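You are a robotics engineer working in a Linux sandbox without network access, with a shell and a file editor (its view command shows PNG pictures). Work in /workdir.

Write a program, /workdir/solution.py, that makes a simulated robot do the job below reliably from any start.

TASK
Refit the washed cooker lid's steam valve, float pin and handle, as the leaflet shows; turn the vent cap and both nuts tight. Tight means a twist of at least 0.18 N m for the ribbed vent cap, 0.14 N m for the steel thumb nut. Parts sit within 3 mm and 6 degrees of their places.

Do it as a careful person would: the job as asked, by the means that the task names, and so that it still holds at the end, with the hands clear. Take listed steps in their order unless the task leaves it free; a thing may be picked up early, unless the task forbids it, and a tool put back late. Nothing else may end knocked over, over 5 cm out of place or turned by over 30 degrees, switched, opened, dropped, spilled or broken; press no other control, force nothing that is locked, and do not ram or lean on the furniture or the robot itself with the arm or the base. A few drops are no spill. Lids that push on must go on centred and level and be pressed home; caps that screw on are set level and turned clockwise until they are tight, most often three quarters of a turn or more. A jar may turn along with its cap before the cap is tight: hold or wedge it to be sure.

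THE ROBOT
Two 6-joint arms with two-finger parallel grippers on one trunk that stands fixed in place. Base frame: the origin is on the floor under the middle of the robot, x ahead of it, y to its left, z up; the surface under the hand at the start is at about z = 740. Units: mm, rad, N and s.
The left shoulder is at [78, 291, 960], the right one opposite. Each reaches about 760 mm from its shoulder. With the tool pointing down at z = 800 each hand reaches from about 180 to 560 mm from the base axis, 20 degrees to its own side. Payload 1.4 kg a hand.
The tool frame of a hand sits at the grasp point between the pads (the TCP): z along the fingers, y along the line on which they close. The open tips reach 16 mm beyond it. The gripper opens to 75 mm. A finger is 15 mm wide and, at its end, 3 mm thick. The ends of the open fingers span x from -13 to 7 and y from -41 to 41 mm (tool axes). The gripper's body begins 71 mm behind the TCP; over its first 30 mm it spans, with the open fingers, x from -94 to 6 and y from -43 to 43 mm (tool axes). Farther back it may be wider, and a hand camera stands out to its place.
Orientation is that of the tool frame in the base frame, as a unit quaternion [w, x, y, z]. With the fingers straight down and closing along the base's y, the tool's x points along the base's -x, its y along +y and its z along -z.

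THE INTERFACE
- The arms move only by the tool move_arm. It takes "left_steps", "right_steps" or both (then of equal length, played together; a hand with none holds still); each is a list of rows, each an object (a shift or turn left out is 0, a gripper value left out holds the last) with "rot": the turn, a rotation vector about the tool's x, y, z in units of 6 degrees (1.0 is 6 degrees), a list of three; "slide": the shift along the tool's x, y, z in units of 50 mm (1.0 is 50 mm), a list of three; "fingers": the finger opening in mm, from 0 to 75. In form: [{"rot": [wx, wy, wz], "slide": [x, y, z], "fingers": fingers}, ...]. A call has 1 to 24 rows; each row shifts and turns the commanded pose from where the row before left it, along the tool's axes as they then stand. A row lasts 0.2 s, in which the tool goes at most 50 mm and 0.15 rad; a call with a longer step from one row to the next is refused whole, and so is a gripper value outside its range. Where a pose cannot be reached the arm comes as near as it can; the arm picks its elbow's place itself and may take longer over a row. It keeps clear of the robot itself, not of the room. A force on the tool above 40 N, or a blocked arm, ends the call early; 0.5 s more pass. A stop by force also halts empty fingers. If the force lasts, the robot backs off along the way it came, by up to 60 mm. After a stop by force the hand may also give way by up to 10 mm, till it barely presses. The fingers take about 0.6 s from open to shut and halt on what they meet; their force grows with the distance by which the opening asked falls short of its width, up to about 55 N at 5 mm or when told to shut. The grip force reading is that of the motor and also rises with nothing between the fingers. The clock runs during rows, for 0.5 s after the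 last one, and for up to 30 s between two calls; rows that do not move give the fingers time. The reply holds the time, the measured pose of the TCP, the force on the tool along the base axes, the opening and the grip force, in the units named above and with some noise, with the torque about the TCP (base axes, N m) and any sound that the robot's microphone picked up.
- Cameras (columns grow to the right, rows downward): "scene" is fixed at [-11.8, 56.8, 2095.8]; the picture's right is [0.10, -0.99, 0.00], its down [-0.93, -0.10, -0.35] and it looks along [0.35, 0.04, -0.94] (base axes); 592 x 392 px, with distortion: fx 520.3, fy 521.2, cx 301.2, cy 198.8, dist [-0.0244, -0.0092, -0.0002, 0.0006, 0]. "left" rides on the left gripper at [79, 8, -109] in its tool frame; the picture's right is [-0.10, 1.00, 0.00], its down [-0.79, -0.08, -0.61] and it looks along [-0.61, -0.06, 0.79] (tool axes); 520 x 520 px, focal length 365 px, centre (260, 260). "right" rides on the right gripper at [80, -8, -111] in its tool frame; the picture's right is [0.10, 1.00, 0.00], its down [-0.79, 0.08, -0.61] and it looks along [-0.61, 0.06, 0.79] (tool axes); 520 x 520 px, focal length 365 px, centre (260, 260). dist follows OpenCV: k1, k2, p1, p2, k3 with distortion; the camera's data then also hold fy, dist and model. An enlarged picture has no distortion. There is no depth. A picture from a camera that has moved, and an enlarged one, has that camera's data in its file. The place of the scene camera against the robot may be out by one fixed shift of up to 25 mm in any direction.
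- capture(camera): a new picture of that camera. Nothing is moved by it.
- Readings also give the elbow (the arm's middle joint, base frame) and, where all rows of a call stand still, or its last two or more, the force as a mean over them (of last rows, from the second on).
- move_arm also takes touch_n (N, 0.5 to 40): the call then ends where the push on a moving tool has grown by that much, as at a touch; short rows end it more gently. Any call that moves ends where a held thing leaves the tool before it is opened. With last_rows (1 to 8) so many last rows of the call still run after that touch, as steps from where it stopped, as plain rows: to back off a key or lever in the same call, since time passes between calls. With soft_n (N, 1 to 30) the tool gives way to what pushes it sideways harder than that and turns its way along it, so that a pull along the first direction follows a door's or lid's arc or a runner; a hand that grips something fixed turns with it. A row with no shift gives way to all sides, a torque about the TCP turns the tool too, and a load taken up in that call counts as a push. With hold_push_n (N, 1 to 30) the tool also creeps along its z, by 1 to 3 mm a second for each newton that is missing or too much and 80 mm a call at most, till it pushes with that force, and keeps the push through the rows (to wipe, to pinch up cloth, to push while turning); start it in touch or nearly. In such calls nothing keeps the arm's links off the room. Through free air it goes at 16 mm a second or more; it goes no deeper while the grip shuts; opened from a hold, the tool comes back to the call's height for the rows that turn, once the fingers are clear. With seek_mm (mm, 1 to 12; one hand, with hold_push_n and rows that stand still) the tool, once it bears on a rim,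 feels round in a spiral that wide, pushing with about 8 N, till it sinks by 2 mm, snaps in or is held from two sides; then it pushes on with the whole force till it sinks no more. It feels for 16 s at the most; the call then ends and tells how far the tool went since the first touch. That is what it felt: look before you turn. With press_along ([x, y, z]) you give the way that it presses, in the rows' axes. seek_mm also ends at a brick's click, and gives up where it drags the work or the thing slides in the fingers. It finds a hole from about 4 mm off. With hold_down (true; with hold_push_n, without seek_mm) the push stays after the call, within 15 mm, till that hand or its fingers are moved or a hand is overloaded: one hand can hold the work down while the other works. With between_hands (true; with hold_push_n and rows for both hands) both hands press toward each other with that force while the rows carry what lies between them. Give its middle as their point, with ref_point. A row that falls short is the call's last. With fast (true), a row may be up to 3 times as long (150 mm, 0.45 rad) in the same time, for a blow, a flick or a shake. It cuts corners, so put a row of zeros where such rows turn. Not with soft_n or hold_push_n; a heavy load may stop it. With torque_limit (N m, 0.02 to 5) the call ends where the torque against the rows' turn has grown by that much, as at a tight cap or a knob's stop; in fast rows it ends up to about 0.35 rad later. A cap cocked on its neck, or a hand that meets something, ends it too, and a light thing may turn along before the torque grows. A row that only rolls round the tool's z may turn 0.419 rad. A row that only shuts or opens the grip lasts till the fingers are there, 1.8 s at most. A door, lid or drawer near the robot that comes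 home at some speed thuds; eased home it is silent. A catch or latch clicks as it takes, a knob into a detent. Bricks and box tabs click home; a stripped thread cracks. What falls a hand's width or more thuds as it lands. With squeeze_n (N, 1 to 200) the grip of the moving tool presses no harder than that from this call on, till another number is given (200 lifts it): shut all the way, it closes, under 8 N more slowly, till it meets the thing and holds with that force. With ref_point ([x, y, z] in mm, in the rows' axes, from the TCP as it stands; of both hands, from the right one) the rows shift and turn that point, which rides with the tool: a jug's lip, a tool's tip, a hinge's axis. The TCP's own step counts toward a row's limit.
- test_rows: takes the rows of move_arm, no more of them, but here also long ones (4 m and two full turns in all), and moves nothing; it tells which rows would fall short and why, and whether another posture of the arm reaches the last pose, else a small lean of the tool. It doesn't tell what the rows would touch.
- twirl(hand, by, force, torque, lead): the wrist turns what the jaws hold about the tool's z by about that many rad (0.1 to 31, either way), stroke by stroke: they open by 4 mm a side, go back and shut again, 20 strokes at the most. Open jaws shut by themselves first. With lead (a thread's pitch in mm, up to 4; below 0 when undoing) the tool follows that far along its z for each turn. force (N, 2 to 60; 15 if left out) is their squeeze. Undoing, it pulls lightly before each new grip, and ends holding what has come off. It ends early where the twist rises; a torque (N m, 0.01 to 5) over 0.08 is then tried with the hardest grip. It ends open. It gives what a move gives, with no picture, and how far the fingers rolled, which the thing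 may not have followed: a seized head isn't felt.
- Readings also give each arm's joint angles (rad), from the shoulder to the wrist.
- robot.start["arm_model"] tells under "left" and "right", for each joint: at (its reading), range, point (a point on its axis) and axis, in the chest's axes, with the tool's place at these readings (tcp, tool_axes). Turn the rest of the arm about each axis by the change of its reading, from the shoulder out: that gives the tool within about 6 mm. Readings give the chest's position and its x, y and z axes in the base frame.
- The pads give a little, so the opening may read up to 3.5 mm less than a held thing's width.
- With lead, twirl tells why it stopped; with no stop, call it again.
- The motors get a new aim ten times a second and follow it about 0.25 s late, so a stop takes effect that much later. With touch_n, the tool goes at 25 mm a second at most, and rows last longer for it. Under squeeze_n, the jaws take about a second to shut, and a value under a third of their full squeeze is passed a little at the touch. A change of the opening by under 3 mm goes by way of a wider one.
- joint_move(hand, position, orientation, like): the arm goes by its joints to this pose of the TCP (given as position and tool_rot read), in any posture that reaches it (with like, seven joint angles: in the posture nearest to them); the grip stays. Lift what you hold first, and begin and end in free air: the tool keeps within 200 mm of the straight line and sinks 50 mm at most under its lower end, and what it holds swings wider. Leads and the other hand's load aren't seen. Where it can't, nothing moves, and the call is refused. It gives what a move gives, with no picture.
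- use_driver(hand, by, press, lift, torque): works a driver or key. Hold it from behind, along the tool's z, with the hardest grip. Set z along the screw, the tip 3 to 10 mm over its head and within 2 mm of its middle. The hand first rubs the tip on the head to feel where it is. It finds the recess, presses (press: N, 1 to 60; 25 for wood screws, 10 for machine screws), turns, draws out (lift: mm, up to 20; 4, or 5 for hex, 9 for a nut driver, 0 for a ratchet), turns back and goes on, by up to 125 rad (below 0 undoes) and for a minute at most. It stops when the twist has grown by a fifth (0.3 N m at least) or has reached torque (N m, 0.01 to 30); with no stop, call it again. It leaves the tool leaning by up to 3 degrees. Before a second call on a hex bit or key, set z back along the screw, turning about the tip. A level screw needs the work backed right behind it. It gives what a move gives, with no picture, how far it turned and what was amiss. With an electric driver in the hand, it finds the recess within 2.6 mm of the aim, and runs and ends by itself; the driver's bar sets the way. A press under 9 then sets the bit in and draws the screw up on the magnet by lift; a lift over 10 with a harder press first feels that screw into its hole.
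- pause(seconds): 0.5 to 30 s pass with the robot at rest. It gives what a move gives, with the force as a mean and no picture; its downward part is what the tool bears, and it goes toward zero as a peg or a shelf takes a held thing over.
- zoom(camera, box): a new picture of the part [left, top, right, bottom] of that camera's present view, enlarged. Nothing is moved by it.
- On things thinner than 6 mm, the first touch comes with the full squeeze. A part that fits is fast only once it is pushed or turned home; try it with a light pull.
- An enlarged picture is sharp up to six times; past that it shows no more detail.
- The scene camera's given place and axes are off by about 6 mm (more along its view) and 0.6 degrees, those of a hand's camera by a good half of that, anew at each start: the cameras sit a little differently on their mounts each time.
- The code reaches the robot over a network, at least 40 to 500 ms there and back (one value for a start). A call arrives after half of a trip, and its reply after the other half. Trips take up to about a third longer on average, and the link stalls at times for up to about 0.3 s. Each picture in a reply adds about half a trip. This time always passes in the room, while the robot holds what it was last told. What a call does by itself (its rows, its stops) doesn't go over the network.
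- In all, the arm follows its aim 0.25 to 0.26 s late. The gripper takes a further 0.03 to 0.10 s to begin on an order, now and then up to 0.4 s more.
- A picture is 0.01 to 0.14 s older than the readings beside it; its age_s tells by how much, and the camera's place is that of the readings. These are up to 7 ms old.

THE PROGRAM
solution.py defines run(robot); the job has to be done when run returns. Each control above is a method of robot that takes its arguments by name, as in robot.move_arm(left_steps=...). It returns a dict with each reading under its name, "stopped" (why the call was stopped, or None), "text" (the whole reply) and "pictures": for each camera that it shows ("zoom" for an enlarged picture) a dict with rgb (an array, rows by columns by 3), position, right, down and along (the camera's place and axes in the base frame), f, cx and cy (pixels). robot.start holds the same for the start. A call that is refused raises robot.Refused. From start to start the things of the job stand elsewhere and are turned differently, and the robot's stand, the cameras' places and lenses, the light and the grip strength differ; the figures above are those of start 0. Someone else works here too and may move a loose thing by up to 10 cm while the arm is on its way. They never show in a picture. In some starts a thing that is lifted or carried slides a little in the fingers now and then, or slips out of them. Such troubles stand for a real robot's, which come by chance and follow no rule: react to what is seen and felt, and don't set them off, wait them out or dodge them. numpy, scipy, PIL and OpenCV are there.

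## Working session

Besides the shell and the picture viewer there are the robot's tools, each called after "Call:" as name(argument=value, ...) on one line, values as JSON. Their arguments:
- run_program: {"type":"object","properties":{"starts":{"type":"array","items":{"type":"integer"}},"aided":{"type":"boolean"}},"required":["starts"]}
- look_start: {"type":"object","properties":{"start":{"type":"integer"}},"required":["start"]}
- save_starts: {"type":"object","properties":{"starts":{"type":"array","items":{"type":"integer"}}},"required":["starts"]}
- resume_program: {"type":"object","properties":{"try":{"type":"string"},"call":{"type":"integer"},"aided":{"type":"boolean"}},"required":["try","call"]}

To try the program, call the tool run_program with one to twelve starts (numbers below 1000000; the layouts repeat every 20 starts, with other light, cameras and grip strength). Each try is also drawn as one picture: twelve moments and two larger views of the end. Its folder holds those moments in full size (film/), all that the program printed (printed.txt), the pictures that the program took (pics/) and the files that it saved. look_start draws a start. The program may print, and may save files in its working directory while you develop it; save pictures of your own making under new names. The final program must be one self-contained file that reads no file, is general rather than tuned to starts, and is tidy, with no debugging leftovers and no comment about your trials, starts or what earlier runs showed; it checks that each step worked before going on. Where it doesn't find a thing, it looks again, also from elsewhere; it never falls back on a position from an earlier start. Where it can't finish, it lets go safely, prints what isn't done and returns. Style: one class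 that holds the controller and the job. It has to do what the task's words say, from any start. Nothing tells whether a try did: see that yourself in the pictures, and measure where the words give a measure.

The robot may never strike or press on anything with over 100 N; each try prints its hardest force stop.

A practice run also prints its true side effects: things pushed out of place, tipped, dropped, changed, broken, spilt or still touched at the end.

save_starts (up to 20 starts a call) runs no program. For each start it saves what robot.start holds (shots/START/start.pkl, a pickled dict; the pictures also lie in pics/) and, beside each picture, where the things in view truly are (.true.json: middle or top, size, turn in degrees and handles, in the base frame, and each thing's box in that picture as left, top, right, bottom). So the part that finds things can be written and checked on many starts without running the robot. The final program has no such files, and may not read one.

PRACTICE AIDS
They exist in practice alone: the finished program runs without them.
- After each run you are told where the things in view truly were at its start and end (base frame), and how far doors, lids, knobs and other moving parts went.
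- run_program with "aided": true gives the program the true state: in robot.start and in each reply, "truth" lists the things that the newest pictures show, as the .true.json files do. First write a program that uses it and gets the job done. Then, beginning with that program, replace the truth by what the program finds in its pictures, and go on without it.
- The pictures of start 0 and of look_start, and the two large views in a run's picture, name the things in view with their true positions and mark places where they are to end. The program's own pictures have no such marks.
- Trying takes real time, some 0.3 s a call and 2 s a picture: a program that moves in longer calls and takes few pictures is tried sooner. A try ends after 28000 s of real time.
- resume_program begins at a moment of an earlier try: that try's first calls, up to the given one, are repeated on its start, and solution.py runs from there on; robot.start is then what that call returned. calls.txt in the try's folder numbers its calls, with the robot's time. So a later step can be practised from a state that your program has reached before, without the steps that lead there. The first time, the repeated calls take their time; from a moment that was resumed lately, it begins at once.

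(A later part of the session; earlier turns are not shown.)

```bash
cd /workdir; cat src/10_head.py src/15_things.py src/17_parts.py
```

```text
"""Refits the steam valve, the float pin and the handle of a cooker lid.

Each arm calibrates itself on the lid with its hand camera. Parts are found and measured by fitting
their outlines to pictures, steered onto their places by sight, and checked after they are let go.
Poses are 4 x 4 matrices in the base frame; units are mm, rad, N and s.
"""
from types import SimpleNamespace as Record

import cv2
import numpy as np
from numpy.linalg import inv, norm
from scipy.optimize import least_squares
from scipy.spatial.transform import Rotation

X, Y, Z = 0, 1, 2
DEG = np.pi / 180
BOX_EDGES = np.array([np.roll((0, a, b), axis) for axis in (X, Y, Z) for a in (1, -1) for b in (1, -1)])


def unit(v):
    return v / np.maximum(norm(v, axis=-1, keepdims=True), 1e-9)


def spin(axis, angle):
    """The turn about X, Y or Z; an array of angles gives an array of turns."""
    i, j = (axis + 1) % 3, (axis + 2) % 3
    pose = np.tile(np.eye(4), np.shape(angle) + (1, 1))
    pose[..., i, i] = pose[..., j, j] = np.cos(angle)
    pose[..., j, i], pose[..., i, j] = np.sin(angle), -np.sin(angle)
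    return pose


def turns(axis, first, end, step):
    """The turns about an axis from first up to end, in steps; all in degrees."""
    return spin(axis, np.arange(first, end, step) * DEG)


def shift(x, y, z):
    pose = np.tile(np.eye(4), np.broadcast(x, y, z).shape + (1, 1))
    pose[..., X, 3], pose[..., Y, 3], pose[..., Z, 3] = x, y, z
    return pose


def frame(axes, origin):
    pose = shift(*origin)
    pose[:3, :3] = axes
    return pose


def apply(pose, points):
    """Carries rows of points by a pose, or by each of an array of poses."""
    return np.atleast_2d(points) @ np.swapaxes(pose[..., :3, :3], -1, -2) + pose[..., None, :3, 3]


def nudge(pose, step):
    """Turns a pose about its origin by the rotation vector step[:3] and shifts it by step[3:]."""
    return frame(cv2.Rodrigues(np.array(step[:3], float))[0] @ pose[:3, :3], pose[:3, 3] + step[3:])


def offset(pose, goal):
    """The step that nudges pose onto goal."""
    turn = Rotation.from_matrix(goal[..., :3, :3] @ np.swapaxes(pose[..., :3, :3], -1, -2)).as_rotvec()
    return np.concatenate([turn, goal[..., :3, 3] - pose[..., :3, 3]], axis=-1)


def lean(pose):
    """The angle between a pose's z axis and the vertical."""
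    return np.arccos(np.clip(pose[..., Z, Z], -1, 1))


def grid(*axes):
    return [a.ravel() for a in np.meshgrid(*axes, indexing='ij')]


def arc(x, y, z, radius, start=0.0, end=2 * np.pi, pieces=48):
    a = np.linspace(start, end, pieces + 1)
    return np.column_stack([x + radius * np.cos(a), y + radius * np.sin(a), np.full(len(a), z)])


def block(low, high, bevel=0.0):
    """A box with its edges along the axes, rounded off with the radius bevel."""
    return Record(pose=shift(*np.add(low, high) / 2), half=np.abs(np.subtract(high, low)) / 2, bevel=bevel, round=False)


def drum(x, y, radius, bottom, top):
    """An upright cylinder."""
    return Record(pose=shift(x, y, (bottom + top) / 2), half=np.array([radius, (top - bottom) / 2]), round=True)


def hull_points(solids):
    """Points on the rims and corners of these solids."""
    points = []
    for solid in solids:
        if solid.round:
            points += [apply(solid.pose, arc(0, 0, end * solid.half[1], solid.half[0], pieces=24)) for end in (1, -1)]
        else:
            points.append(apply(solid.pose, np.column_stack(grid(*[(-half, half) for half in solid.half]))))
    return np.vstack(points)


def figure(lathes=(), lines=(), blocks=(), ball=0.0):
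    """What a thing looks like: turned bodies, weighted edge lines, boxes, a ball.

    A lathe is (x, y, profile), with rows (radius, z, weight of that rim, weight of the flank above).
    """
    lines, turned = [(np.array(line, float), weight) for line, weight in lines], []
    for x, y, profile in lathes:
        profile = np.array(profile, float)
        floor = profile[:, 1].min() - 0.5
        section = np.zeros((int(np.ptp(profile[:, 1]) * 10) + 11, int(profile[:, 0].max() * 10) + 16), np.uint8)
        corners = np.column_stack([np.where(profile[:, 0] > 0, profile[:, 0] + 1, 0), profile[:, 1] - floor])
        cv2.fillPoly(section, [np.round(corners * 10).astype(np.int32)], 1)
        section = cv2.erode(section, np.ones((5, 5), np.uint8))[:, 10:] > 0
        turned.append(Record(origin=np.array([x, y, 0.0]), profile=profile, floor=floor, section=section))
        lines += [(arc(x, y, z, radius), weight) for radius, z, weight, _ in profile if weight]
    return Record(lathes=turned, lines=lines, blocks=blocks, ball=ball)


# The robot.
SIDE = {'left': 1, 'right': -1}
UPPER_ARM, FOREARM, WRIST_LINK, WRIST_TO_TCP = 264.0, (245.0, 0, 60.0), 74.0, (44.0, 0, 166.33)
JOINT_LOW = np.array([-2.583, -1.536, 0.3, -1.536, 0.035, -2.059])
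JOINT_HIGH = np.array([3.019, 2.059, 3.054, 1.536, 3.107, 2.059])
PARKED = np.array([-0.5, -0.1, 1.9, 1.2, 1.57, 0.0])
OPEN = 75.0
FRICTION_LAG = 0.0045
GEAR_PLAY = np.array([0.0027, 0, 0, 0, 0, 0])
# Cross-sections of a finger: z, x of its front and its back edge, thickness.
FINGER = np.array([(-62, 11, -84, 25), (-35, 10, -51, 14), (-10, 8.6, -26.5, 6), (10.4, 7.6, -10.3, 3.5),
                   (16.2, 6.5, -3.7, 3)])
# Spread of an arm's errors: six joint offsets, then turn and shift of its hand and of its base.
ARM_SPREAD = np.array([0.015, 0.01, 0.01, 0.06, 0.06, 0.06] + [0.005] * 3 + [1.5] * 3 + [0.01] * 3 + [20.0] * 3)

# The lid, measured from the middle of its plate's top, and the levels under it.
PLATE_Z, BOARD_Z, TABLE_Z = 777.5, 752.0, 740.0
NECK, GUIDE, STUDS = (40, 35), (40, -55), ((-40, 72), (-40, -72))
BOARD, HOLDERS = ((-105, -250), (195, 510)), ((-66, 428, 14), (-69, 373, 7))


def finger_figure(opening):
    edges = [([(7.44, 1.38, 15), (8.77, 6.34, -15.7), (10.6, 21.4, -55)], 1), ([(6, 0.2, 16.4), (6, 1.3, 16.4)], 3),
             ([(-3.7, 0, 15), (-10.3, 0, 10.4), (-26.5, 0.42, -10), (-51.2, 2.4, -35)], 1)]
    return figure(lines=[(np.add(line, (0, opening / 2, 0)) * (1, side, 1), weight)
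                         for line, weight in edges for side in (1, -1)])


def lid_figure():
    neck = [(17.4, 0, 0, 0), (20.85, 0, 1, 1), (20.85, 8, 0, 0), (21.15, 9, 0, 1), (21.15, 15, 0, 0), (19.75, 16, 0.5, 0),
            (18.4, 16, 0.5, 0), (17.4, 15, 0.5, 0)]
    guide = [(5, 0, 0, 0), (9.46, 0, 0.7, 1), (9.46, 13, 1, 0), (6.4, 13, 1, 0), (5.2, 11.8, 1, 0)]
    stud = [(0, 0, 0, 0), (2.98, 0, 0.5, 1), (2.98, 16.5, 0, 1), (2, 18, 1, 0), (0, 18, 0, 0)]
    rim = np.vstack([arc(45.1 * x, 70.1 * y, -0.1, 31.6, k * np.pi / 2, (k + 1) * np.pi / 2, 6)
                     for k, (x, y) in enumerate([(1, 1), (-1, 1), (-1, -1), (1, -1)])])
    return figure([(*NECK, neck), (*GUIDE, guide)] + [(*place, stud) for place in STUDS],
                  [(np.vstack([rim, rim[:1]]), 1), (arc(*NECK, 0, 6), 1)])


LID = lid_figure()


def handle_figure():
    eye = [(3.95, 0, 0.5, 0), (11.92, 0, 1, 1), (11.92, 6.35, 1, 0), (3.95, 6.35, 2, 0)]
    blocks = [block((-39.8, -8.75, 28.1), (39.8, 8.75, 39.8), 3.9)]
    for end in (1, -1):
        blocks += [block((30.1 * end, -8.95, 0), (39.9 * end, 8.95, 36), 2.4),
                   block((31 * end, -8.95, 0), (66 * end, 8.95, 5.9), 1.2)]
    return figure([(x, 0, eye) for x in (72, -72)], blocks=blocks)


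def gripper_points(opening):
    """Points on the hand's surface in the tool frame, each with the berth that it needs."""
    points = []
    for z in (16.2, 13, 10.4, 6, 1, -4, -10, -18, -26, -35, -48, -62):
        front, back, thick = (np.interp(z, FINGER[:, 0], column) for column in FINGER.T[1:])
        points += [(x, side * (opening / 2 + y), z, (16.2 - z) / 13) for x in np.linspace(front, back, 3)
                   for y in (0, thick) for side in (1, -1)]
    points += [(x, y, z, 8) for x in (-94, -60, -26, 6) for y in (-45, -15, 15, 45) for z in (-71, -101)]
    points += [(84, 0, -116, 27), (55, 0, -135, 18), (-44, 0, -166, 55), (-44, 0, -230, 55)]
    return np.array(points)


def grasps(places, tilts, width, merit=0.0):
    """Ways to hold a part at these frames, closing along their y: the tool's poses, widths and merits."""
    pads = np.array([(-2, 0, 0), (-1, 0, 4), (0, 0, 8), (1, 0, 11), (3, 0, 12.5), (-1, 0, 12.5), (4, 0, 14)])
    place, pad, tilt = grid(range(len(places)), range(len(pads)), np.multiply(tilts, DEG))
    poses = np.array(places)[place] @ spin(Y, np.pi - tilt) @ shift(*-pads[pad].T)
    merits = merit - (pads[pad, Z] / 14) ** 2 - np.minimum(np.abs(tilt - 18 * DEG), 0.7)
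    return poses, np.full(len(poses), width), merits


def make_part(name, colour, shape, solids, ways, seat, mouth, **extras):
    """A part of the lid.

    Its likenesses are the turns that leave it alike, its attitudes the ways it may lie, its leans the
    slants from which it rights itself. Heights over its seat: at top it is clear of the lid, at mouth it
    enters, at rest it sinks no further unless it is turned. twist is the torque that makes it tight.
    """
    poses, widths, merits = (np.concatenate(column) for column in zip(*ways))
    part = Record(name=name, colour=colour, shape=shape, solids=solids, points=hull_points(solids), grasps=poses,
                  widths=widths, merits=merits, seat=seat, top=mouth, mouth=mouth, rest=0.0, twist=0.0, round=True,
                  likenesses=turns(Z, -180, 180, 15), attitudes=np.eye(4)[None], leans=np.eye(4)[None],
                  pose=None, leaning=False, placed=False, done=False)
    vars(part).update(extras)
    part.middle = (part.points.min(axis=0) + part.points.max(axis=0)) / 2
    part.span = 1.15 * norm(np.ptp(part.points, axis=0)) + 14
    return part


def turned_part(name, colour, profile, solids, grip, seat, mouth, **extras):
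    """A round part. It is held by its flanks at the height grip, or by its ends where it lies on its side."""
    radius, height = np.max(profile, axis=0)[:2]
    ways = [grasps([shift(0, 0, grip)], np.r_[-170:-60:10, -60:60:5, 60:181:10], 2 * radius),
            grasps(shift(0, 0, height / 2) @ turns(X, -90, 180, 180), [0], height, -0.5)]
    attitudes = np.vstack([turns(Y, 0, 360, 180), turns(Z, 0, 360, 30) @ spin(Y, np.pi / 2)])
    return make_part(name, colour, figure([(0, 0, profile)]), solids, ways, shift(*seat), mouth,
                     **{'attitudes': attitudes, 'leans': turns(Y, -18, 19, 18), **extras})


def handle_part():
    """The handle. It is held by its bar, either way, or by a post."""
    shape = handle_figure()
    solids = shape.blocks + [drum(x, 0, 12, 0, 6.2) for x in (-72, 72)]
    ways = [grasps([shift(x, 0, 34.5)], range(-45, 60, 5), 18, -abs(x) / 50) for x in (-18, 0, 18)]
    ways += [grasps(shift(0, 0, 34) @ turns(X, -90, 180, 180), range(-30, 50, 15), 12),
             grasps([shift(x, 0, 16) @ spin(Z, np.pi / 2) for x in (-35, 35)], np.r_[-75:-50:5, 55:80:5], 10, -0.5)]
    attitudes = np.vstack([turns(Z, 0, 180, 6), turns(Z, 0, 360, 6) @ spin(X, 94 * DEG)])
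    return make_part('handle', 'black', shape, solids, ways, shift(-40, 0, 0) @ spin(Z, np.pi / 2), 18, round=False,
                     likenesses=turns(Z, 0, 360, 180), attitudes=attitudes, leans=turns(X, -18, 19, 18))


def part_list():
    """The parts in the leaflet's order."""
    upright = np.eye(4)[None]
    ring = turned_part('sealing ring', 'orange',
                       [(21.8, 1, 0, 0), (22.8, 0, 0, 0), (27.5, 0, 1, 1), (27.5, 8, 1, 0), (22.8, 8, 0.7, 0),
                        (21.8, 7, 0.7, 0), (21.8, 1, 0.5, 0)],
                       [drum(0, 0, 27.5, 0, 8)], 5.5, (*NECK, 0), 16, attitudes=upright, leans=upright)
    body = turned_part('valve body', 'steel',
                       [(0, 0, 0, 0), (15.8, 0, 0.5, 0.5), (16.9, 1.2, 0.5, 1), (16.9, 28, 1, 0), (14.8, 28, 1, 0),
                        (14.8, 3, 0, 0), (8.55, 3, 0, 0.5), (8.55, 25.5, 1, 0), (6.3, 25.5, 0.5, 0), (4.4, 23.8, 0.7, 0),
                        (4.4, 3, 0, 0), (0, 3, 0, 0)],
                       [drum(0, 0, 17, 0, 28)], 23, (*NECK, 0), 16)
    ball = make_part('valve ball', 'steel', figure(ball=8.0), [drum(0, 0, 8, -8, 8)], [grasps(upright, [18], 16)],
                     shift(*NECK, 30), 4,
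                     likenesses=(turns(Z, -180, 180, 15)[:, None] @ turns(Y, -35, 35, 5)).reshape(-1, 4, 4))
    cap = turned_part('vent cap', 'black',
                      [(0, 0, 0, 0), (25.8, 0, 1, 1), (25.8, 35, 0, 0), (25.2, 37.6, 0.7, 1), (23.7, 39, 1, 0), (0, 39, 0, 0)],
                      [drum(0, 0, 26, 0, 39)], 26, (*NECK, 8), 8, top=30, rest=3.3, twist=0.18)
    pin = turned_part('float pin', 'red',
                      [(0, 0, 0, 0), (3.3, 0, 0.5, 1), (4.4, 1.2, 0.5, 1), (4.4, 12.25, 0, 0), (7.9, 12.25, 1, 1),
                       (7.9, 21.7, 0.7, 1), (6.2, 23.2, 0.7, 0), (0, 23.2, 0, 0)],
                      [drum(0, 0, 4.5, 0, 12), drum(0, 0, 8, 12, 23)], 18, (*GUIDE, 0.8), 12.2, leans=upright)
    nuts = [turned_part(f'{which} nut', 'steel',
                        [(3.25, 0, 0.5, 0), (6.98, 0, 1, 1), (6.98, 5.1, 0, 0), (10.78, 5.1, 1, 1), (10.78, 15, 1, 0),
                         (3.25, 15, 2, 0)],
                        [drum(0, 0, 7, 0, 5.1), drum(0, 0, 10.8, 5.1, 15)], 10.5, (*place, 6.3), 11.7, rest=7.0, twist=0.14)
            for which, place in zip(('left', 'right'), STUDS)]
    return [ring, body, ball, cap, pin, handle_part(), *nuts]
```

```bash
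cd /workdir; cat src/20_arm.py
```

```text
class Setback(Exception):
    """A step did not go as planned."""


class LidFitter:
    """The controller and the job."""

    def __init__(self, robot):
        self.robot = robot
        self.reply = robot.start
        self.random = np.random.default_rng(0)
        self.lid = self.lost_at = None
        self.parts = part_list()
        self.arms = [Record(name=name, side=side, base=shift(60, 300 * side, robot.start['chest position'][Z]),
                            errors=np.zeros(18), eye_error=np.eye(4), sightings=[], sag=np.zeros(6), held=None, hold=None,
                            joints=np.zeros(6))
                     for name, side in SIDE.items()]
        self.take(robot.start)
        for arm in self.arms:
            picture = robot.start['pictures'][arm.name]
            arm.aim, arm.mount = arm.read, inv(arm.read) @ self.camera_pose(picture)
            arm.lens = Record(f=picture['f'], centre=np.array([picture['cx'], picture['cy']]), size=len(picture['rgb']))

    # Kinematics. The readings are off by the arm's errors; poses are true ones unless named otherwise.

    @staticmethod
    def forward(arm, joints):
        """The tool's pose at these joint angles, for an arm without errors."""
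        swing, shoulder, elbow, pitch, yaw, roll = np.moveaxis(joints, -1, 0)
        return (arm.base @ spin(Z, -arm.side * swing) @ shift(20, 0, 0) @ spin(Y, shoulder) @ shift(0, 0, UPPER_ARM)
                @ spin(Y, elbow - np.pi / 2) @ shift(*FOREARM) @ spin(Y, pitch) @ shift(WRIST_LINK, 0, 0)
                @ spin(Z, arm.side * (yaw - np.pi / 2)) @ spin(X, -arm.side * roll) @ spin(Y, np.pi / 2)
                @ shift(*WRIST_TO_TCP))

    @staticmethod
    def inverse(arm, pose):
        """The joint angles for this pose of the tool; out of reach, the elbow is straight."""
        wrist = inv(arm.base) @ pose @ inv(shift(*WRIST_TO_TCP)) @ spin(Y, -np.pi / 2)
        swing = np.arctan2(wrist[..., Y, 3], wrist[..., X, 3])
        wrist = spin(Z, -swing) @ wrist
        slope = np.arctan2(-wrist[..., Z, X], wrist[..., X, X])
        yaw = np.arcsin(np.clip(wrist[..., Y, X], -1, 1))
        roll = np.arctan2(-wrist[..., Y, Z], wrist[..., Y, Y])
        out = wrist[..., X, 3] - 20 - WRIST_LINK * np.cos(slope)
        up = wrist[..., Z, 3] + WRIST_LINK * np.sin(slope)
        fore = norm(FOREARM)
        bend = np.arccos(np.clip((out ** 2 + up ** 2 - UPPER_ARM ** 2 - fore ** 2) / (2 * UPPER_ARM * fore), -1, 1))
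        shoulder = np.arctan2(out, up) - np.arctan2(fore * np.sin(bend), UPPER_ARM + fore * np.cos(bend))
        elbow = bend + np.arctan2(FOREARM[Z], FOREARM[X])
        return np.stack([-arm.side * swing, shoulder, elbow, slope - shoulder - elbow + np.pi / 2,
                         np.pi / 2 + arm.side * yaw, -arm.side * roll], axis=-1)

    def true_pose(self, arm, joints, errors=None):
        """Where the tool truly is when the joints read like this."""
        errors = arm.errors if errors is None else errors
        return (nudge(arm.base, errors[12:]) @ inv(arm.base) @ self.forward(arm, joints + errors[:6])
                @ nudge(np.eye(4), errors[6:12]))

    def joints_for(self, arm, pose):
        """What the joints read when the tool truly is at this pose."""
        ideal = arm.base @ inv(nudge(arm.base, arm.errors[12:])) @ pose @ inv(nudge(np.eye(4), arm.errors[6:12]))
        return self.inverse(arm, ideal) - arm.errors[:6]

    def reading_for(self, arm, pose):
        return self.forward(arm, self.joints_for(arm, pose))

    def tool(self, arm):
        return self.true_pose(arm, arm.joints)

    def leeway(self, arm, poses):
        """How far the joints stay from their stops, and the elbow from being straight, at these poses."""
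        joints = self.joints_for(arm, poses)
        room = np.minimum(joints - JOINT_LOW, JOINT_HIGH - joints)
        room[..., 2] -= 0.2 + abs(arm.errors[2])
        return room.min(axis=-1) - 0.06

    @staticmethod
    def pointing(heading, tilt):
        """The tool with its fingers level, pointing down and by tilt toward the heading."""
        return spin(Z, heading) @ spin(Y, np.pi - tilt)

    @staticmethod
    def bearing(arm, point):
        return np.arctan2(point[Y] - arm.base[Y, 3], point[X] - arm.base[X, 3])

    # Motion.

    def take(self, reply):
        self.reply = reply
        for arm in self.arms:
            w, x, y, z = reply[f'{arm.name}_tool_rot']
            arm.read = frame(Rotation.from_quat([x, y, z, w]).as_matrix(), reply[f'{arm.name}_position'])
            motors = self.inverse(arm, arm.read)
            arm.joints = np.clip(arm.joints, motors - GEAR_PLAY, motors + GEAR_PLAY)
            arm.opening = reply[f'{arm.name}_opening']

    def send(self, arm, aims, fingers=None, rest=2, **options):
        """Leads the commanded pose through these aims, a row each. Returns why it stopped, if it did."""
        aims = list(aims) or [arm.aim]
        aims += aims[-1:] * rest
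        for first in range(0, len(aims), 24):
            rows = []
            for aim in aims[first:first + 24]:
                step = offset(np.eye(4), inv(arm.aim) @ aim)
                rows.append({'rot': (step[:3] / (6 * DEG)).tolist(), 'slide': (step[3:] / 50).tolist()})
                arm.aim = aim
            if fingers is not None and first == 0:
                rows[0]['fingers'] = float(np.clip(fingers, 0, OPEN))
            self.take(self.robot.move_arm(**{f'{arm.name}_steps': rows}, **options))
            if self.reply['stopped']:
                arm.aim = arm.read
                return self.reply['stopped']
        return None

    def reaim(self, arm):
        """Gives the commanded pose outright, since rows are steps whose small errors add up."""
        orientation = np.roll(Rotation.from_matrix(arm.aim[:3, :3]).as_quat(), 1)
        self.take(self.robot.joint_move(hand=arm.name, position=arm.aim[:3, 3].tolist(), orientation=orientation.tolist(),
                                        like=list(self.reply[f'{arm.name}_joint angles'])))

    def grip(self, arm, opening, **options):
        return self.send(arm, [], opening, **options)

    @staticmethod
    def lengths(steps):
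        """How long these steps are; a row takes one of up to 50."""
        return np.maximum(norm(steps[:, 3:], axis=1), 335 * norm(steps[:, :3], axis=1))

    def paced(self, poses, pace):
        """Picks the ends of rows from a finely drawn path, slower at both its ends."""
        way = np.r_[0, np.cumsum(self.lengths(offset(poses[:-1], poses[1:])))]
        rows = int(np.ceil(way[-1] / pace)) + 2
        strides = np.minimum(np.minimum(np.arange(rows), np.arange(rows)[::-1]) + 1, 2)
        return poses[np.minimum(np.searchsorted(way, np.cumsum(strides) / strides.sum() * way[-1]), len(way) - 1)]

    def travel(self, arm, goal, fingers=None):
        """Takes the hand through free air to a pose, in an arch no higher than the things below call for."""
        start, end = self.inverse(arm, arm.aim), self.joints_for(arm, goal)
        share = np.linspace(0, 1, 601)[:, None]
        across = np.clip(1.3 * share - 0.15, 0, 1)
        arch = np.minimum(1, 4 * np.minimum(share, 1 - share)) * [0, -1, 0, 1, 0, 0]
        opening = max(arm.opening, fingers or 0)
        for height in (0, 0.04, 0.08, 0.12, 0.17, 0.23, 0.3, 0.4):
            path = np.clip(start + across * (end - start) + height * arch, JOINT_LOW, JOINT_HIGH)
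            room = self.clearance(self.true_pose(arm, path[::10]), opening, arm.held, arm.hold)
            if room.min() > min(12, room[0] - 1, room[-1] - 1):
                break
        stopped = self.send(arm, self.paced(self.forward(arm, path), 28 if arm.held else 42), fingers, rest=3)
        if stopped:
            raise Setback(f'the {arm.name} arm was stopped on its way: {stopped}')
        self.settle(arm)

    def settle(self, arm):
        self.reaim(arm)
        for _ in range(5):
            before = arm.read
            self.take(self.robot.pause(seconds=0.5))
            if norm(offset(before, arm.read)[3:]) < 0.6:
                return

    def follow(self, arm, poses, fingers=None, rest=1, **options):
        """Leads the tool through these poses, each joint by as much more as friction holds it back."""
        joints = self.joints_for(arm, np.array(poses))
        steps = np.diff(joints, axis=0, prepend=arm.joints[None])
        lead = FRICTION_LAG * np.clip(steps / 0.002, -1, 1)
        aims = np.vstack([self.inverse(arm, arm.aim), joints + arm.sag + lead])
        ends = self.forward(arm, aims)
        counts = (self.lengths(offset(ends[:-1], ends[1:])) / 45).astype(int) + 2
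        rows = [self.forward(arm, np.linspace(one, other, count)[1:]) for one, other, count in zip(aims, aims[1:], counts)]
        stopped = self.send(arm, np.vstack(rows), fingers, rest, **options)
        if stopped and 'torque grew' not in stopped:
            raise Setback(f'the {arm.name} hand was stopped: {stopped}')
        return stopped

    def glide(self, arm, goal, pace=7.0, **options):
        """Takes the tool straight to the goal."""
        start = self.tool(arm)
        step = offset(start, goal)
        rows = int(max(norm(step[3:]), 200 * norm(step[:3])) / pace) + 1
        return self.follow(arm, [nudge(start, step * (k + 1) / rows) for k in range(rows)], **options)

    def steer(self, arm, goal, across, up, tries=4):
        """Brings the tool through free air to within these distances of the goal, learning how the joints sag."""
        self.reaim(arm)
        for _ in range(tries):
            self.glide(arm, goal)
            miss = offset(self.tool(arm), goal)
            lack = self.joints_for(arm, goal) - arm.joints
            self.log('   steer', miss / self.spread(1, 1), 'sag', arm.sag * 1e3)
            arm.sag = np.clip(arm.sag + 0.4 * np.clip(lack, -0.008, 0.008), -0.025, 0.025)
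            if norm(miss[3:5]) < across and abs(miss[5]) < up:
                return True
        return False

    def call_on(self, arm):
        """Clears the way for this arm by parking the other."""
        for other in self.arms:
            if other is not arm:
                self.park(other)

    def park(self, arm):
        if np.abs(arm.joints - PARKED).max() > 0.1:
            self.travel(arm, self.true_pose(arm, PARKED))
```

```bash
cd /workdir; cat src/30_see.py src/40_room.py
```

```text
    # Pictures, and fitting figures to their edges.

    @staticmethod
    def camera_pose(picture):
        return frame(np.array([picture['right'], picture['down'], picture['along']]).T, picture['position'])

    def look(self, arm, point=None, span=0.0):
        """A picture from the hand: its whole view, or span mm round a point, enlarged."""
        eye, lens = arm.eye_error @ arm.mount, arm.lens
        tool = self.tool(arm)
        if point is None:
            picture = self.robot.capture(camera=arm.name)['pictures'][arm.name]
        else:
            spot = apply(inv(tool @ eye), point)[0]
            half = float(np.clip(lens.f * span / 2 / max(spot[Z], 1), lens.size / 12, lens.size / 2))
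            u, v = np.clip(lens.centre + lens.f * spot[:2] / max(spot[Z], 1), half, lens.size - half).tolist()
            picture = self.robot.zoom(camera=arm.name, box=[u - half, v - half, u + half, v + half])['pictures']['zoom']
        view = Record(rgb=picture['rgb'], f=picture['f'], centre=np.array([picture['cx'], picture['cy']]) - 0.5,
                      pose=tool @ eye, tool=tool, joints=arm.joints, opening=arm.opening, maps={})
        view.mask = self.gripper_mask(view)
        return view

    @staticmethod
    def pixels(view, points):
        seen = apply(inv(view.pose), points)
        return view.centre + view.f * seen[:, :2] / np.maximum(seen[:, 2:], 1)

    def gripper_mask(self, view):
        """The part of the picture that the gripper covers."""
        mask = np.zeros(view.rgb.shape[:2], np.uint8)
        hulls = [[(x, y, z) for x in (-96, 8) for y in (-62, 62) for z in (-66, -100)]]
        for side in (1, -1):
            rings = [[(x, side * (view.opening / 2 + y), z) for x in (front, back) for y in (-0.7, thick)]
                     for z, front, back, thick in FINGER]
            hulls += [lower + upper for lower, upper in zip(rings, rings[1:])]
        for hull in hulls:
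            corners = np.clip(self.pixels(view, apply(view.tool, hull)), -2e4, 2e4).astype(np.int32)
            cv2.fillConvexPoly(mask, cv2.convexHull(corners), 1)
        return cv2.dilate(mask, np.ones((7, 7), np.uint8)) > 0

    @staticmethod
    def hidden(shape, points, eye):
        """Which points the figure hides from the eye; all in the figure's frame."""
        rays, covered = unit(eye - points) + 1e-12, np.zeros(len(points), bool)

        def passage(low, high):
            a, b = (low - points) / rays, (high - points) / rays
            return np.maximum(np.minimum(a, b).max(axis=1), 0), np.maximum(a, b).min(axis=1)

        for box in shape.blocks:
            core = box.half - 0.3 * box.bevel - 0.2
            enter, leave = passage(box.pose[:3, 3] - core, box.pose[:3, 3] + core)
            covered |= leave > enter
        if shape.ball:
            nearest = -(points * rays).sum(axis=1)
            covered |= (nearest > 0) & (norm(points + nearest[:, None] * rays, axis=1) < shape.ball - 0.2)
        for lathe in shape.lathes:
            radius, top = lathe.profile[:, :2].max(axis=0)
            enter, leave = passage(lathe.origin + (-radius, -radius, lathe.floor), lathe.origin + (radius, radius, top))
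            i = np.flatnonzero((leave > enter) & ~covered)
            way = enter[i, None] + (leave - enter)[i, None] * np.linspace(0, 1, 40)
            probes = points[i, None] + way[..., None] * rays[i, None] - lathe.origin
            row = np.clip((probes[..., Z] - lathe.floor) * 10 + 0.5, 0, lathe.section.shape[0] - 1)
            column = np.minimum(np.hypot(probes[..., X], probes[..., Y]) * 10 + 0.5, lathe.section.shape[1] - 1)
            covered[i] = lathe.section[row.astype(int), column.astype(int)].any(axis=1)
        return covered

    @staticmethod
    def contours(shape, eye):
        """The figure's weighted edge lines, with its silhouette as the eye sees it."""
        lines = list(shape.lines)
        if shape.ball:
            ray, ratio = unit(eye), shape.ball / norm(eye)
            across = unit(np.cross(ray, (0.3, 0.1, 1)))
            circle = arc(0, 0, shape.ball * ratio, shape.ball * np.sqrt(1 - ratio ** 2))
            lines.append((circle @ np.array([across, np.cross(ray, across), ray]), 1))
        for box in shape.blocks:
            middles = box.pose[:3, 3] + BOX_EDGES * (box.half - box.bevel)
            runs = 1 - np.abs(BOX_EDGES)
            normals = unit(np.cross(runs, eye - middles))
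            normals *= np.sign((normals * BOX_EDGES).sum(axis=1, keepdims=True))
            ends = middles + box.bevel * normals + np.multiply.outer((-1, 1), runs * (box.half - box.bevel))
            lines += zip(ends.swapaxes(0, 1), (normals * BOX_EDGES >= 0).all(axis=1))
        for lathe in shape.lathes:
            x, y, z = eye - lathe.origin
            for (r0, z0, _, weight), (r1, z1, _, _) in zip(lathe.profile, lathe.profile[1:]):
                if weight:
                    cosine = (r0 + (r1 - r0) / (z1 - z0) * (z - z0)) / max(np.hypot(x, y), 1e-6)
                    for a in np.arctan2(y, x) + np.arccos(np.clip(cosine, -1, 1)) * np.array([1, -1]):
                        flank = [(r * np.cos(a), r * np.sin(a), height) for r, height in ((r0, z0), (r1, z1))]
                        lines.append((lathe.origin + flank, weight * (abs(cosine) < 1)))
        return lines

    def edge_marks(self, view, shape, pose, gap=5, screens=()):
        """Visible edge points about gap pixels apart: their places, pixels, normals and weights."""
        eye = apply(inv(pose), view.pose[:3, 3])[0]
        stride = gap * norm(eye) / view.f
        marks = []
        for line, weight in self.contours(shape, eye):
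            if not weight:
                continue
            pieces = np.diff(line, axis=0)
            way = np.r_[0, np.cumsum(norm(pieces, axis=1))]
            count = max(1, round(way[-1] / stride))
            at = (np.arange(count) + 0.5) * way[-1] / count
            i = np.searchsorted(way, at) - 1
            along = unit(pieces[i])
            marks.append(np.column_stack([line[i] + along * (at - way[i])[:, None], along, np.full(count, weight)]))
        marks = np.vstack(marks)
        places = apply(pose, marks[:, :3])
        spots = self.pixels(view, places)
        i = np.flatnonzero(((spots > 3) & (spots < len(view.rgb) - 4)).all(axis=1))
        if view.mask is not None:
            i = i[~view.mask[spots[i, 1].astype(int), spots[i, 0].astype(int)]]
        for screen, at in ((shape, pose), *screens):
            i = i[~self.hidden(screen, apply(inv(at), places[i]), apply(inv(at), view.pose[:3, 3])[0])]
        runs = self.pixels(view, places[i] + 0.1 * stride * marks[i, 3:6] @ pose[:3, :3].T) - spots[i]
        weights = marks[i, 6] * np.minimum(1, norm(runs, axis=1) * 10 / gap)
        return places[i], spots[i], unit(runs)[:, ::-1] * (1, -1), weights

    @staticmethod
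    def gradients(view, scale):
        """The picture's colour gradients and edge directions, shrunk by scale."""
        if scale not in view.maps:
            size = len(view.rgb) // scale
            image = np.log(view.rgb[:size * scale, :size * scale].astype(np.float32) + 25)
            image = cv2.GaussianBlur(cv2.resize(image, (size, size), interpolation=cv2.INTER_AREA), (0, 0), 1)
            dx, dy = cv2.Scharr(image, -1, 1, 0, scale=1 / 32), cv2.Scharr(image, -1, 0, 1, scale=1 / 32)
            xx, yy, xy = (dx * dx).mean(axis=2), (dy * dy).mean(axis=2), (dx * dy).mean(axis=2)
            noise = max(0.012 ** 2, 9 * float(np.median(xx + yy)))
            directions = np.dstack([xx - yy, 2 * xy]) / (xx + yy + noise)[..., None]
            view.maps[scale] = Record(dx=dx, dy=dy, noise=noise, directions=directions)
        return view.maps[scale]

    def scan(self, view, shape, pose, reach, scale, screens=()):
        """Slides the outline over the picture by up to reach pixels. Returns the best match and its pose."""
        places, spots, normals, weights = self.edge_marks(view, shape, pose, 3 * scale, screens)
        if len(weights) < 6:
            return -1.0, pose
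        n = int(np.ceil(reach / scale))
        directions = np.pad(self.gradients(view, scale).directions, ((n + 1, n + 1), (n + 1, n + 1), (0, 0)))
        votes = np.column_stack([normals[:, 0] ** 2 - normals[:, 1] ** 2, 2 * normals[:, 0] * normals[:, 1]])
        votes = (votes * weights[:, None] / (weights.sum() + 3)).astype(np.float32)
        away = np.linspace(-1, 1, 2 * n + 1, dtype=np.float32) ** 2
        match = -0.05 * (away + away[:, None])
        for (x, y), vote in zip(np.round((spots + 0.5) / scale + 0.5).astype(int), votes):
            match += directions[y:y + 2 * n + 1, x:x + 2 * n + 1] @ vote
        y, x = np.unravel_index(match.argmax(), match.shape)
        depth = apply(inv(view.pose), places)[:, Z].mean()
        return match[y, x], shift(*view.pose[:3, :2] @ (x - n, y - n) * scale * depth / view.f) @ pose

    def nearest_edges(self, view, spots, normals, reach):
        """For each mark, the pixels along its normal to the likeliest edge, and how clear that edge is."""
        scale = max(1, int(reach / 6))
        maps = self.gradients(view, scale)
        way = np.arange(-reach - scale, reach + scale + 0.01, 0.5 * scale)
        dx = dy = 0
        for aside in (-1.2 * scale, 0, 1.2 * scale):
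            probes = (spots + aside * normals[:, ::-1] * (1, -1))[:, None] + way[:, None] * normals[:, None]
            probes = ((probes + 0.5) / scale - 0.5).astype(np.float32)
            dx = dx + cv2.remap(maps.dx, probes, None, cv2.INTER_LINEAR, borderMode=cv2.BORDER_REPLICATE) / 3
            dy = dy + cv2.remap(maps.dy, probes, None, cv2.INTER_LINEAR, borderMode=cv2.BORDER_REPLICATE) / 3
        across = ((dx * normals[:, None, :1] + dy * normals[:, None, 1:]) ** 2).mean(axis=2)
        along = (dx * dx + dy * dy).mean(axis=2) - across
        strength = np.sqrt(across)
        before, here, after = strength[:, :-2], strength[:, 1:-1], strength[:, 2:]
        at = way[1:-1] + 0.25 * scale * (before - after) / np.minimum(before - 2 * here + after, -1e-9)
        clear = (np.maximum(across - 3 * along, 0) / (across + maps.noise / 2))[:, 1:-1]
        clear *= (here > before) & (here >= after)
        rank = clear * (1 + here / (here.max(axis=1, keepdims=True) + 1e-9)) * np.exp(-0.5 * (at / (0.6 * reach)) ** 2)
        best = np.arange(len(spots)), rank.argmax(axis=1)
        return np.clip(at[best], -2 * reach, 2 * reach), clear[best]

    def refine(self, sights, pose, guess, spread, screens=(), reaches=(12, 8, 5, 3, 2, 2)):
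        """Draws a pose onto the edges in (view, figure) pairs, held by a guess with that spread.

        The fit's score is the share of the outline that lies on edges.
        """
        prior = np.diag(1 / np.square(spread))
        for reach in reaches:
            rows = []
            for view, shape in sights:
                places, spots, normals, weights = self.edge_marks(view, shape, pose, 5, screens)
                if len(weights) > 2:
                    seen = apply(inv(view.pose), places)
                    pull = np.column_stack([normals, -(normals * seen[:, :2]).sum(axis=1) / seen[:, Z]])
                    pull = pull * view.f / seen[:, 2:] @ view.pose[:3, :3].T
                    rows.append(np.column_stack([np.cross(places - pose[:3, 3], pull), pull, weights,
                                                 *self.nearest_edges(view, spots, normals, reach)]))
            if not rows:
                return Record(pose=pose, score=0.0, marks=0.0, certainty=prior)
            rows = np.vstack(rows)
            slopes, (weights, misses, clear) = rows[:, :6], rows[:, 6:].T
            astray, step = offset(guess, pose), np.zeros(6)
            for width in (0.8, 0.5, 0.35, 0.35):
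                trust = weights * clear / (1 + ((misses - slopes @ step) / (width * reach)) ** 2) ** 2 / reach ** 2
                certainty = (slopes * trust[:, None]).T @ slopes + prior
                step = np.linalg.solve(certainty, slopes.T @ (trust * misses) - prior @ astray)
            pose = nudge(pose, step)
        hits = weights * clear * np.exp(-0.5 * ((misses - slopes @ step) / 1.2) ** 2)
        return Record(pose=pose, score=hits.sum() / (weights.sum() + 3), marks=weights.sum(), certainty=certainty)

    def locate(self, view, shape, guesses, spread, tries=1, screens=(), reach=None, keep=2):
        """The best fit of a figure near any of the guessed poses, each also tried turned at random."""
        found = []
        for guess in guesses:
            ray = guess[:3, 3] - view.pose[:3, 3]
            pixels = (reach or 2.5 * max(spread[3:])) * view.f / norm(ray)
            scale = int(np.clip(pixels / 25, 2, 5))
            for k in range(tries):
                step = self.random.normal(size=6) * spread * (k > 0)
                step[3:] = unit(ray) * (unit(ray) @ step[3:])
                found.append((*self.scan(view, shape, nudge(guess, step), min(pixels, 260), scale, screens), guess))
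        found.sort(key=lambda match: -match[0])
        fits = [self.refine([(view, shape)], pose, guess, spread, screens) for _, pose, guess in found[:keep]]
        return max(fits, key=lambda fit: fit.score)

    @staticmethod
    def spread(degrees, mm):
        return np.r_[np.broadcast_to(degrees, 3) * DEG, np.broadcast_to(mm, 3)]

    # The room, as solids to keep clear of.

    def fixtures(self):
        """The things that stay where they are, each with its pose."""
        ground = [block((-500, -2000, 0), (2000, 2000, TABLE_Z)), block((-500, -420, 0), (150, 420, 905))]
        if self.lid is None:
            return [(np.eye(4), solid) for solid in ground]
        table, board = TABLE_Z - PLATE_Z, BOARD_Z - PLATE_Z
        leaflet = block((0, -150, 0), (20, 410, 350))
        leaflet.pose = shift(200, 0, table) @ spin(Y, 37 * DEG) @ leaflet.pose
        work = [block((*BOARD[0], table), (*BOARD[1], board)), block((-102, -126, table), (102, 126, board + 4)),
                block((-98, -34, table), (98, 34, -6)), block((-34, -123, table), (34, 123, -6)),
                block((-85, -110, table), (85, 110, 0)), drum(*NECK, 21.5, 0, 16), drum(*GUIDE, 9.5, 0, 13), leaflet]
        work += [drum(*place, 3, 0, 18) for place in STUDS]
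        work += [drum(x, y, 13, table, board + height) for x, y, height in HOLDERS]
        return [(np.eye(4), solid) for solid in ground] + [(self.lid, solid) for solid in work]

    def solids(self, leave_out=None):
        return self.fixtures() + [(part.pose, solid) for part in self.parts for solid in part.solids
                                  if part.pose is not None and part is not leave_out]

    def missing(self):
        return [part for part in self.parts if part.pose is None and all(arm.held is not part for arm in self.arms)]

    @staticmethod
    def distances(points, solids):
        """From each point to the nearest of the solids; below 0 inside one."""
        nearest = np.full(points.shape[:-1], 50.0 + 55.0)
        low, high = points.reshape(-1, 3).min(axis=0), points.reshape(-1, 3).max(axis=0)
        for pose, solid in solids:
            pose = pose @ solid.pose
            if norm(np.clip(pose[:3, 3], low, high) - pose[:3, 3]) < norm(solid.half) + 50:
                local = np.abs((points - pose[:3, 3]) @ pose[:3, :3])
                if solid.round:
                    local = np.stack([np.hypot(local[..., X], local[..., Y]), local[..., Z]], axis=-1)
                beyond = local - solid.half
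                nearest = np.minimum(nearest, norm(np.maximum(beyond, 0), axis=-1) + np.minimum(beyond.max(axis=-1), 0))
        return nearest

    def clearance(self, poses, opening, part=None, hold=None):
        """The room round the hand at each pose. The part is no obstacle; with a hold, it rides along."""
        points = gripper_points(opening)
        if hold is not None:
            points = np.vstack([points, np.pad(apply(hold, part.points[::3]), ((0, 0), (0, 1)))])
        solids = self.solids(part)
        if self.missing():
            solids.append((np.eye(4), block((-500, -2000, 0), (2000, 2000, BOARD_Z + 45))))
        return (self.distances(apply(poses, points[:, :3]), solids) - points[:, 3]).min(axis=-1)

    def ground_under(self, points):
        """The height of the table, board or lid at these places."""
        local = apply(inv(self.lid), points)[:, :2]
        on_board = ((local > BOARD[0]) & (local < BOARD[1])).all(axis=1)
        return np.select([(np.abs(local) < (85, 110)).all(axis=1), (np.abs(local) < (102, 126)).all(axis=1), on_board],
                         [PLATE_Z, BOARD_Z + 4, BOARD_Z], TABLE_Z)

    @staticmethod
    def resting(part, attitudes, x, y, ground):
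        """The part in these attitudes, with its middle over (x, y) and its lowest point on the ground."""
        middle, lowest = apply(attitudes, part.middle)[..., 0, :], apply(attitudes, part.points)[..., Z].min(axis=-1)
        return shift(x - middle[..., X], y - middle[..., Y], ground - lowest) @ attitudes

    def vantages(self, arm, point, distance, headings, tilts, cants=0.0):
        """Poses from which the camera sees the point at that distance, beyond the fingertips."""
        spot = apply(arm.eye_error @ arm.mount, np.multiply.outer(distance, unit(np.array([0, -0.33, 1])))).squeeze()
        return (shift(*point) @ self.pointing(self.bearing(arm, point) + headings, tilts) @ spin(X, cants)
                @ shift(*-spot.T))

    # Calibration.

    def find_lid(self, arm):
        """Looks over the table for the lid, which from then on gives the measure for all places."""
        for x, y, tilt in ((530, 0, 15), (620, 0, 25), (440, 0, 10), (530, 200, 15), (530, -200, 15), (530, 0, 30)):
            self.travel(arm, self.vantages(arm, (x, y, PLATE_Z), 370, 0.0, tilt * DEG), OPEN)
            view = self.look(arm)
            fit = self.locate(view, LID, [shift(x, y, PLATE_Z)], self.spread((5, 5, 6), 45), 70, reach=250, keep=4)
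            fit = self.refine([(view, LID)], fit.pose, fit.pose, self.spread(8, 100))
            if fit.score > 0.55 and fit.marks > 80:
                errors = self.fit_errors(arm, [self.sighting(view, fit)], lid_known=False)
                seen = self.true_pose(arm, view.joints, errors) @ inv(view.tool) @ fit.pose
                self.lid = shift(seen[X, 3], seen[Y, 3], PLATE_Z)
                arm.sightings.append(self.sighting(view, fit))
                arm.errors = self.fit_errors(arm, arm.sightings)
                return
        raise Setback('the lid is not to be seen')

    def sighting(self, view, fit):
        """What a fit of the lid tells about the arm, weighted by the fit's and the arm's scatter."""
        lever = np.eye(6)
        lever[3:, :3] = np.cross(fit.pose[:3, 3] - view.tool[:3, 3], np.eye(3))
        scatter = inv(fit.certainty) + lever @ np.diag(self.spread(0.12, 0.5) ** 2) @ lever.T
        return Record(joints=view.joints, lid=inv(view.pose) @ fit.pose, weight=inv(np.linalg.cholesky(scatter)))

    def misfit(self, arm, sightings, errors, lid_known=True):
        joints, lids, weights = (np.array([getattr(s, key) for s in sightings]) for key in ('joints', 'lid', 'weight'))
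        seen = self.true_pose(arm, joints, errors) @ arm.eye_error @ arm.mount @ lids
        lid = self.lid if lid_known else shift(seen[0, X, 3], seen[0, Y, 3], PLATE_Z)
        return np.einsum('nij,nj->ni', weights, offset(lid, seen))

    def fit_errors(self, arm, sightings, lid_known=True):
        def misses(scaled):
            miss = self.misfit(arm, sightings, scaled * ARM_SPREAD, lid_known).ravel()
            return np.r_[miss / (1 + (miss / 4) ** 2) ** 0.25, scaled]
        return least_squares(misses, arm.errors / ARM_SPREAD).x * ARM_SPREAD

    def calibrate(self, arm):
        """Learns the arm's errors from views of the lid, and the camera's seat from views of the fingers."""
        self.call_on(arm)
        if self.lid is None:
            self.find_lid(arm)
        views = []
        for attempt in range(18):
            known = len(arm.sightings)
            self.travel(arm, self.fresh_vantage(arm, [view.joints for view in views]), (OPEN, OPEN, 24)[attempt % 3])
            views.append(self.look(arm))
            spread, tries = [(self.spread(4, 30), 70), (self.spread(2, 12), 30), (self.spread(1, 6), 10)][
                (known > 0) + (known > 2)]
            fit = self.locate(views[-1], LID, [self.lid], spread, tries, keep=3)
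            fit = self.refine([(views[-1], LID)], fit.pose, fit.pose, self.spread(8, 100), reaches=(5, 3, 2, 2))
            if fit.score > 0.55 and fit.marks > 80:
                arm.sightings.append(self.sighting(views[-1], fit))
                arm.errors = self.fit_errors(arm, arm.sightings)
            agreeing = norm(self.misfit(arm, arm.sightings, arm.errors), axis=1) < 5 if arm.sightings else []
            if sum(agreeing) >= 8:
                arm.sightings = [sighting for sighting, good in zip(arm.sightings, agreeing) if good]
                self.fit_fingers(arm, views)
                arm.errors = self.fit_errors(arm, arm.sightings)
                return
        raise Setback(f'the {arm.name} arm could not be calibrated')

    def fresh_vantage(self, arm, earlier):
        """A view of the lid in a posture unlike the earlier ones; nearer and bolder once the arm is known."""
        bold = min(1.0, (len(arm.sightings) + 0.5) / 3)
        headings, tilts, cants = self.random.uniform((-70, -25, -20), (70, 22, 20), (200, 3)).T * bold * DEG
        poses = self.vantages(arm, self.lid[:3, 3], 350 - 70 * bold, headings, tilts + 18 * DEG, cants)
        fitness = np.minimum(self.leeway(arm, poses) - 0.1, (self.clearance(poses, OPEN) - 30) / 100)
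        joints = self.joints_for(arm, poses) * (1, 1, 1, 1, 1.5, 0.6)
        novelty = norm(joints[:, None] - np.array(earlier) * (1, 1, 1, 1, 1.5, 0.6), axis=2).min(axis=1) if earlier else 0
        return poses[np.argmax(novelty + 20 * np.minimum(fitness, 0))]

    def fit_fingers(self, arm, views):
        views = views + [self.look(arm, apply(self.tool(arm), (0, 0, 0)), arm.opening + 30)]
        sights = [(Record(**{**vars(view), 'pose': arm.mount, 'mask': None}), finger_figure(view.opening))
                  for view in views]
        spread = self.spread(0.5, 3)
        starts = [self.locate(view, shape, [np.eye(4)], spread, 6) for view, shape in sights[:4]]
        fit = self.refine(sights, max(starts, key=lambda start: start.score).pose, np.eye(4), spread,
                          reaches=(8, 5, 3, 2, 2))
        if fit.score < 0.35:
            raise Setback(f'the {arm.name} fingers are not to be made out')
        arm.eye_error = inv(fit.pose)

    def centre_on_robot(self):
        """Shifts all places so that the two arms' bases are off by as little as can be."""
        away = np.mean([arm.errors[15:17] for arm in self.arms], axis=0)
        self.lid = shift(*-away, 0) @ self.lid
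        for arm in self.arms:
            arm.errors[15:17] -= away
```

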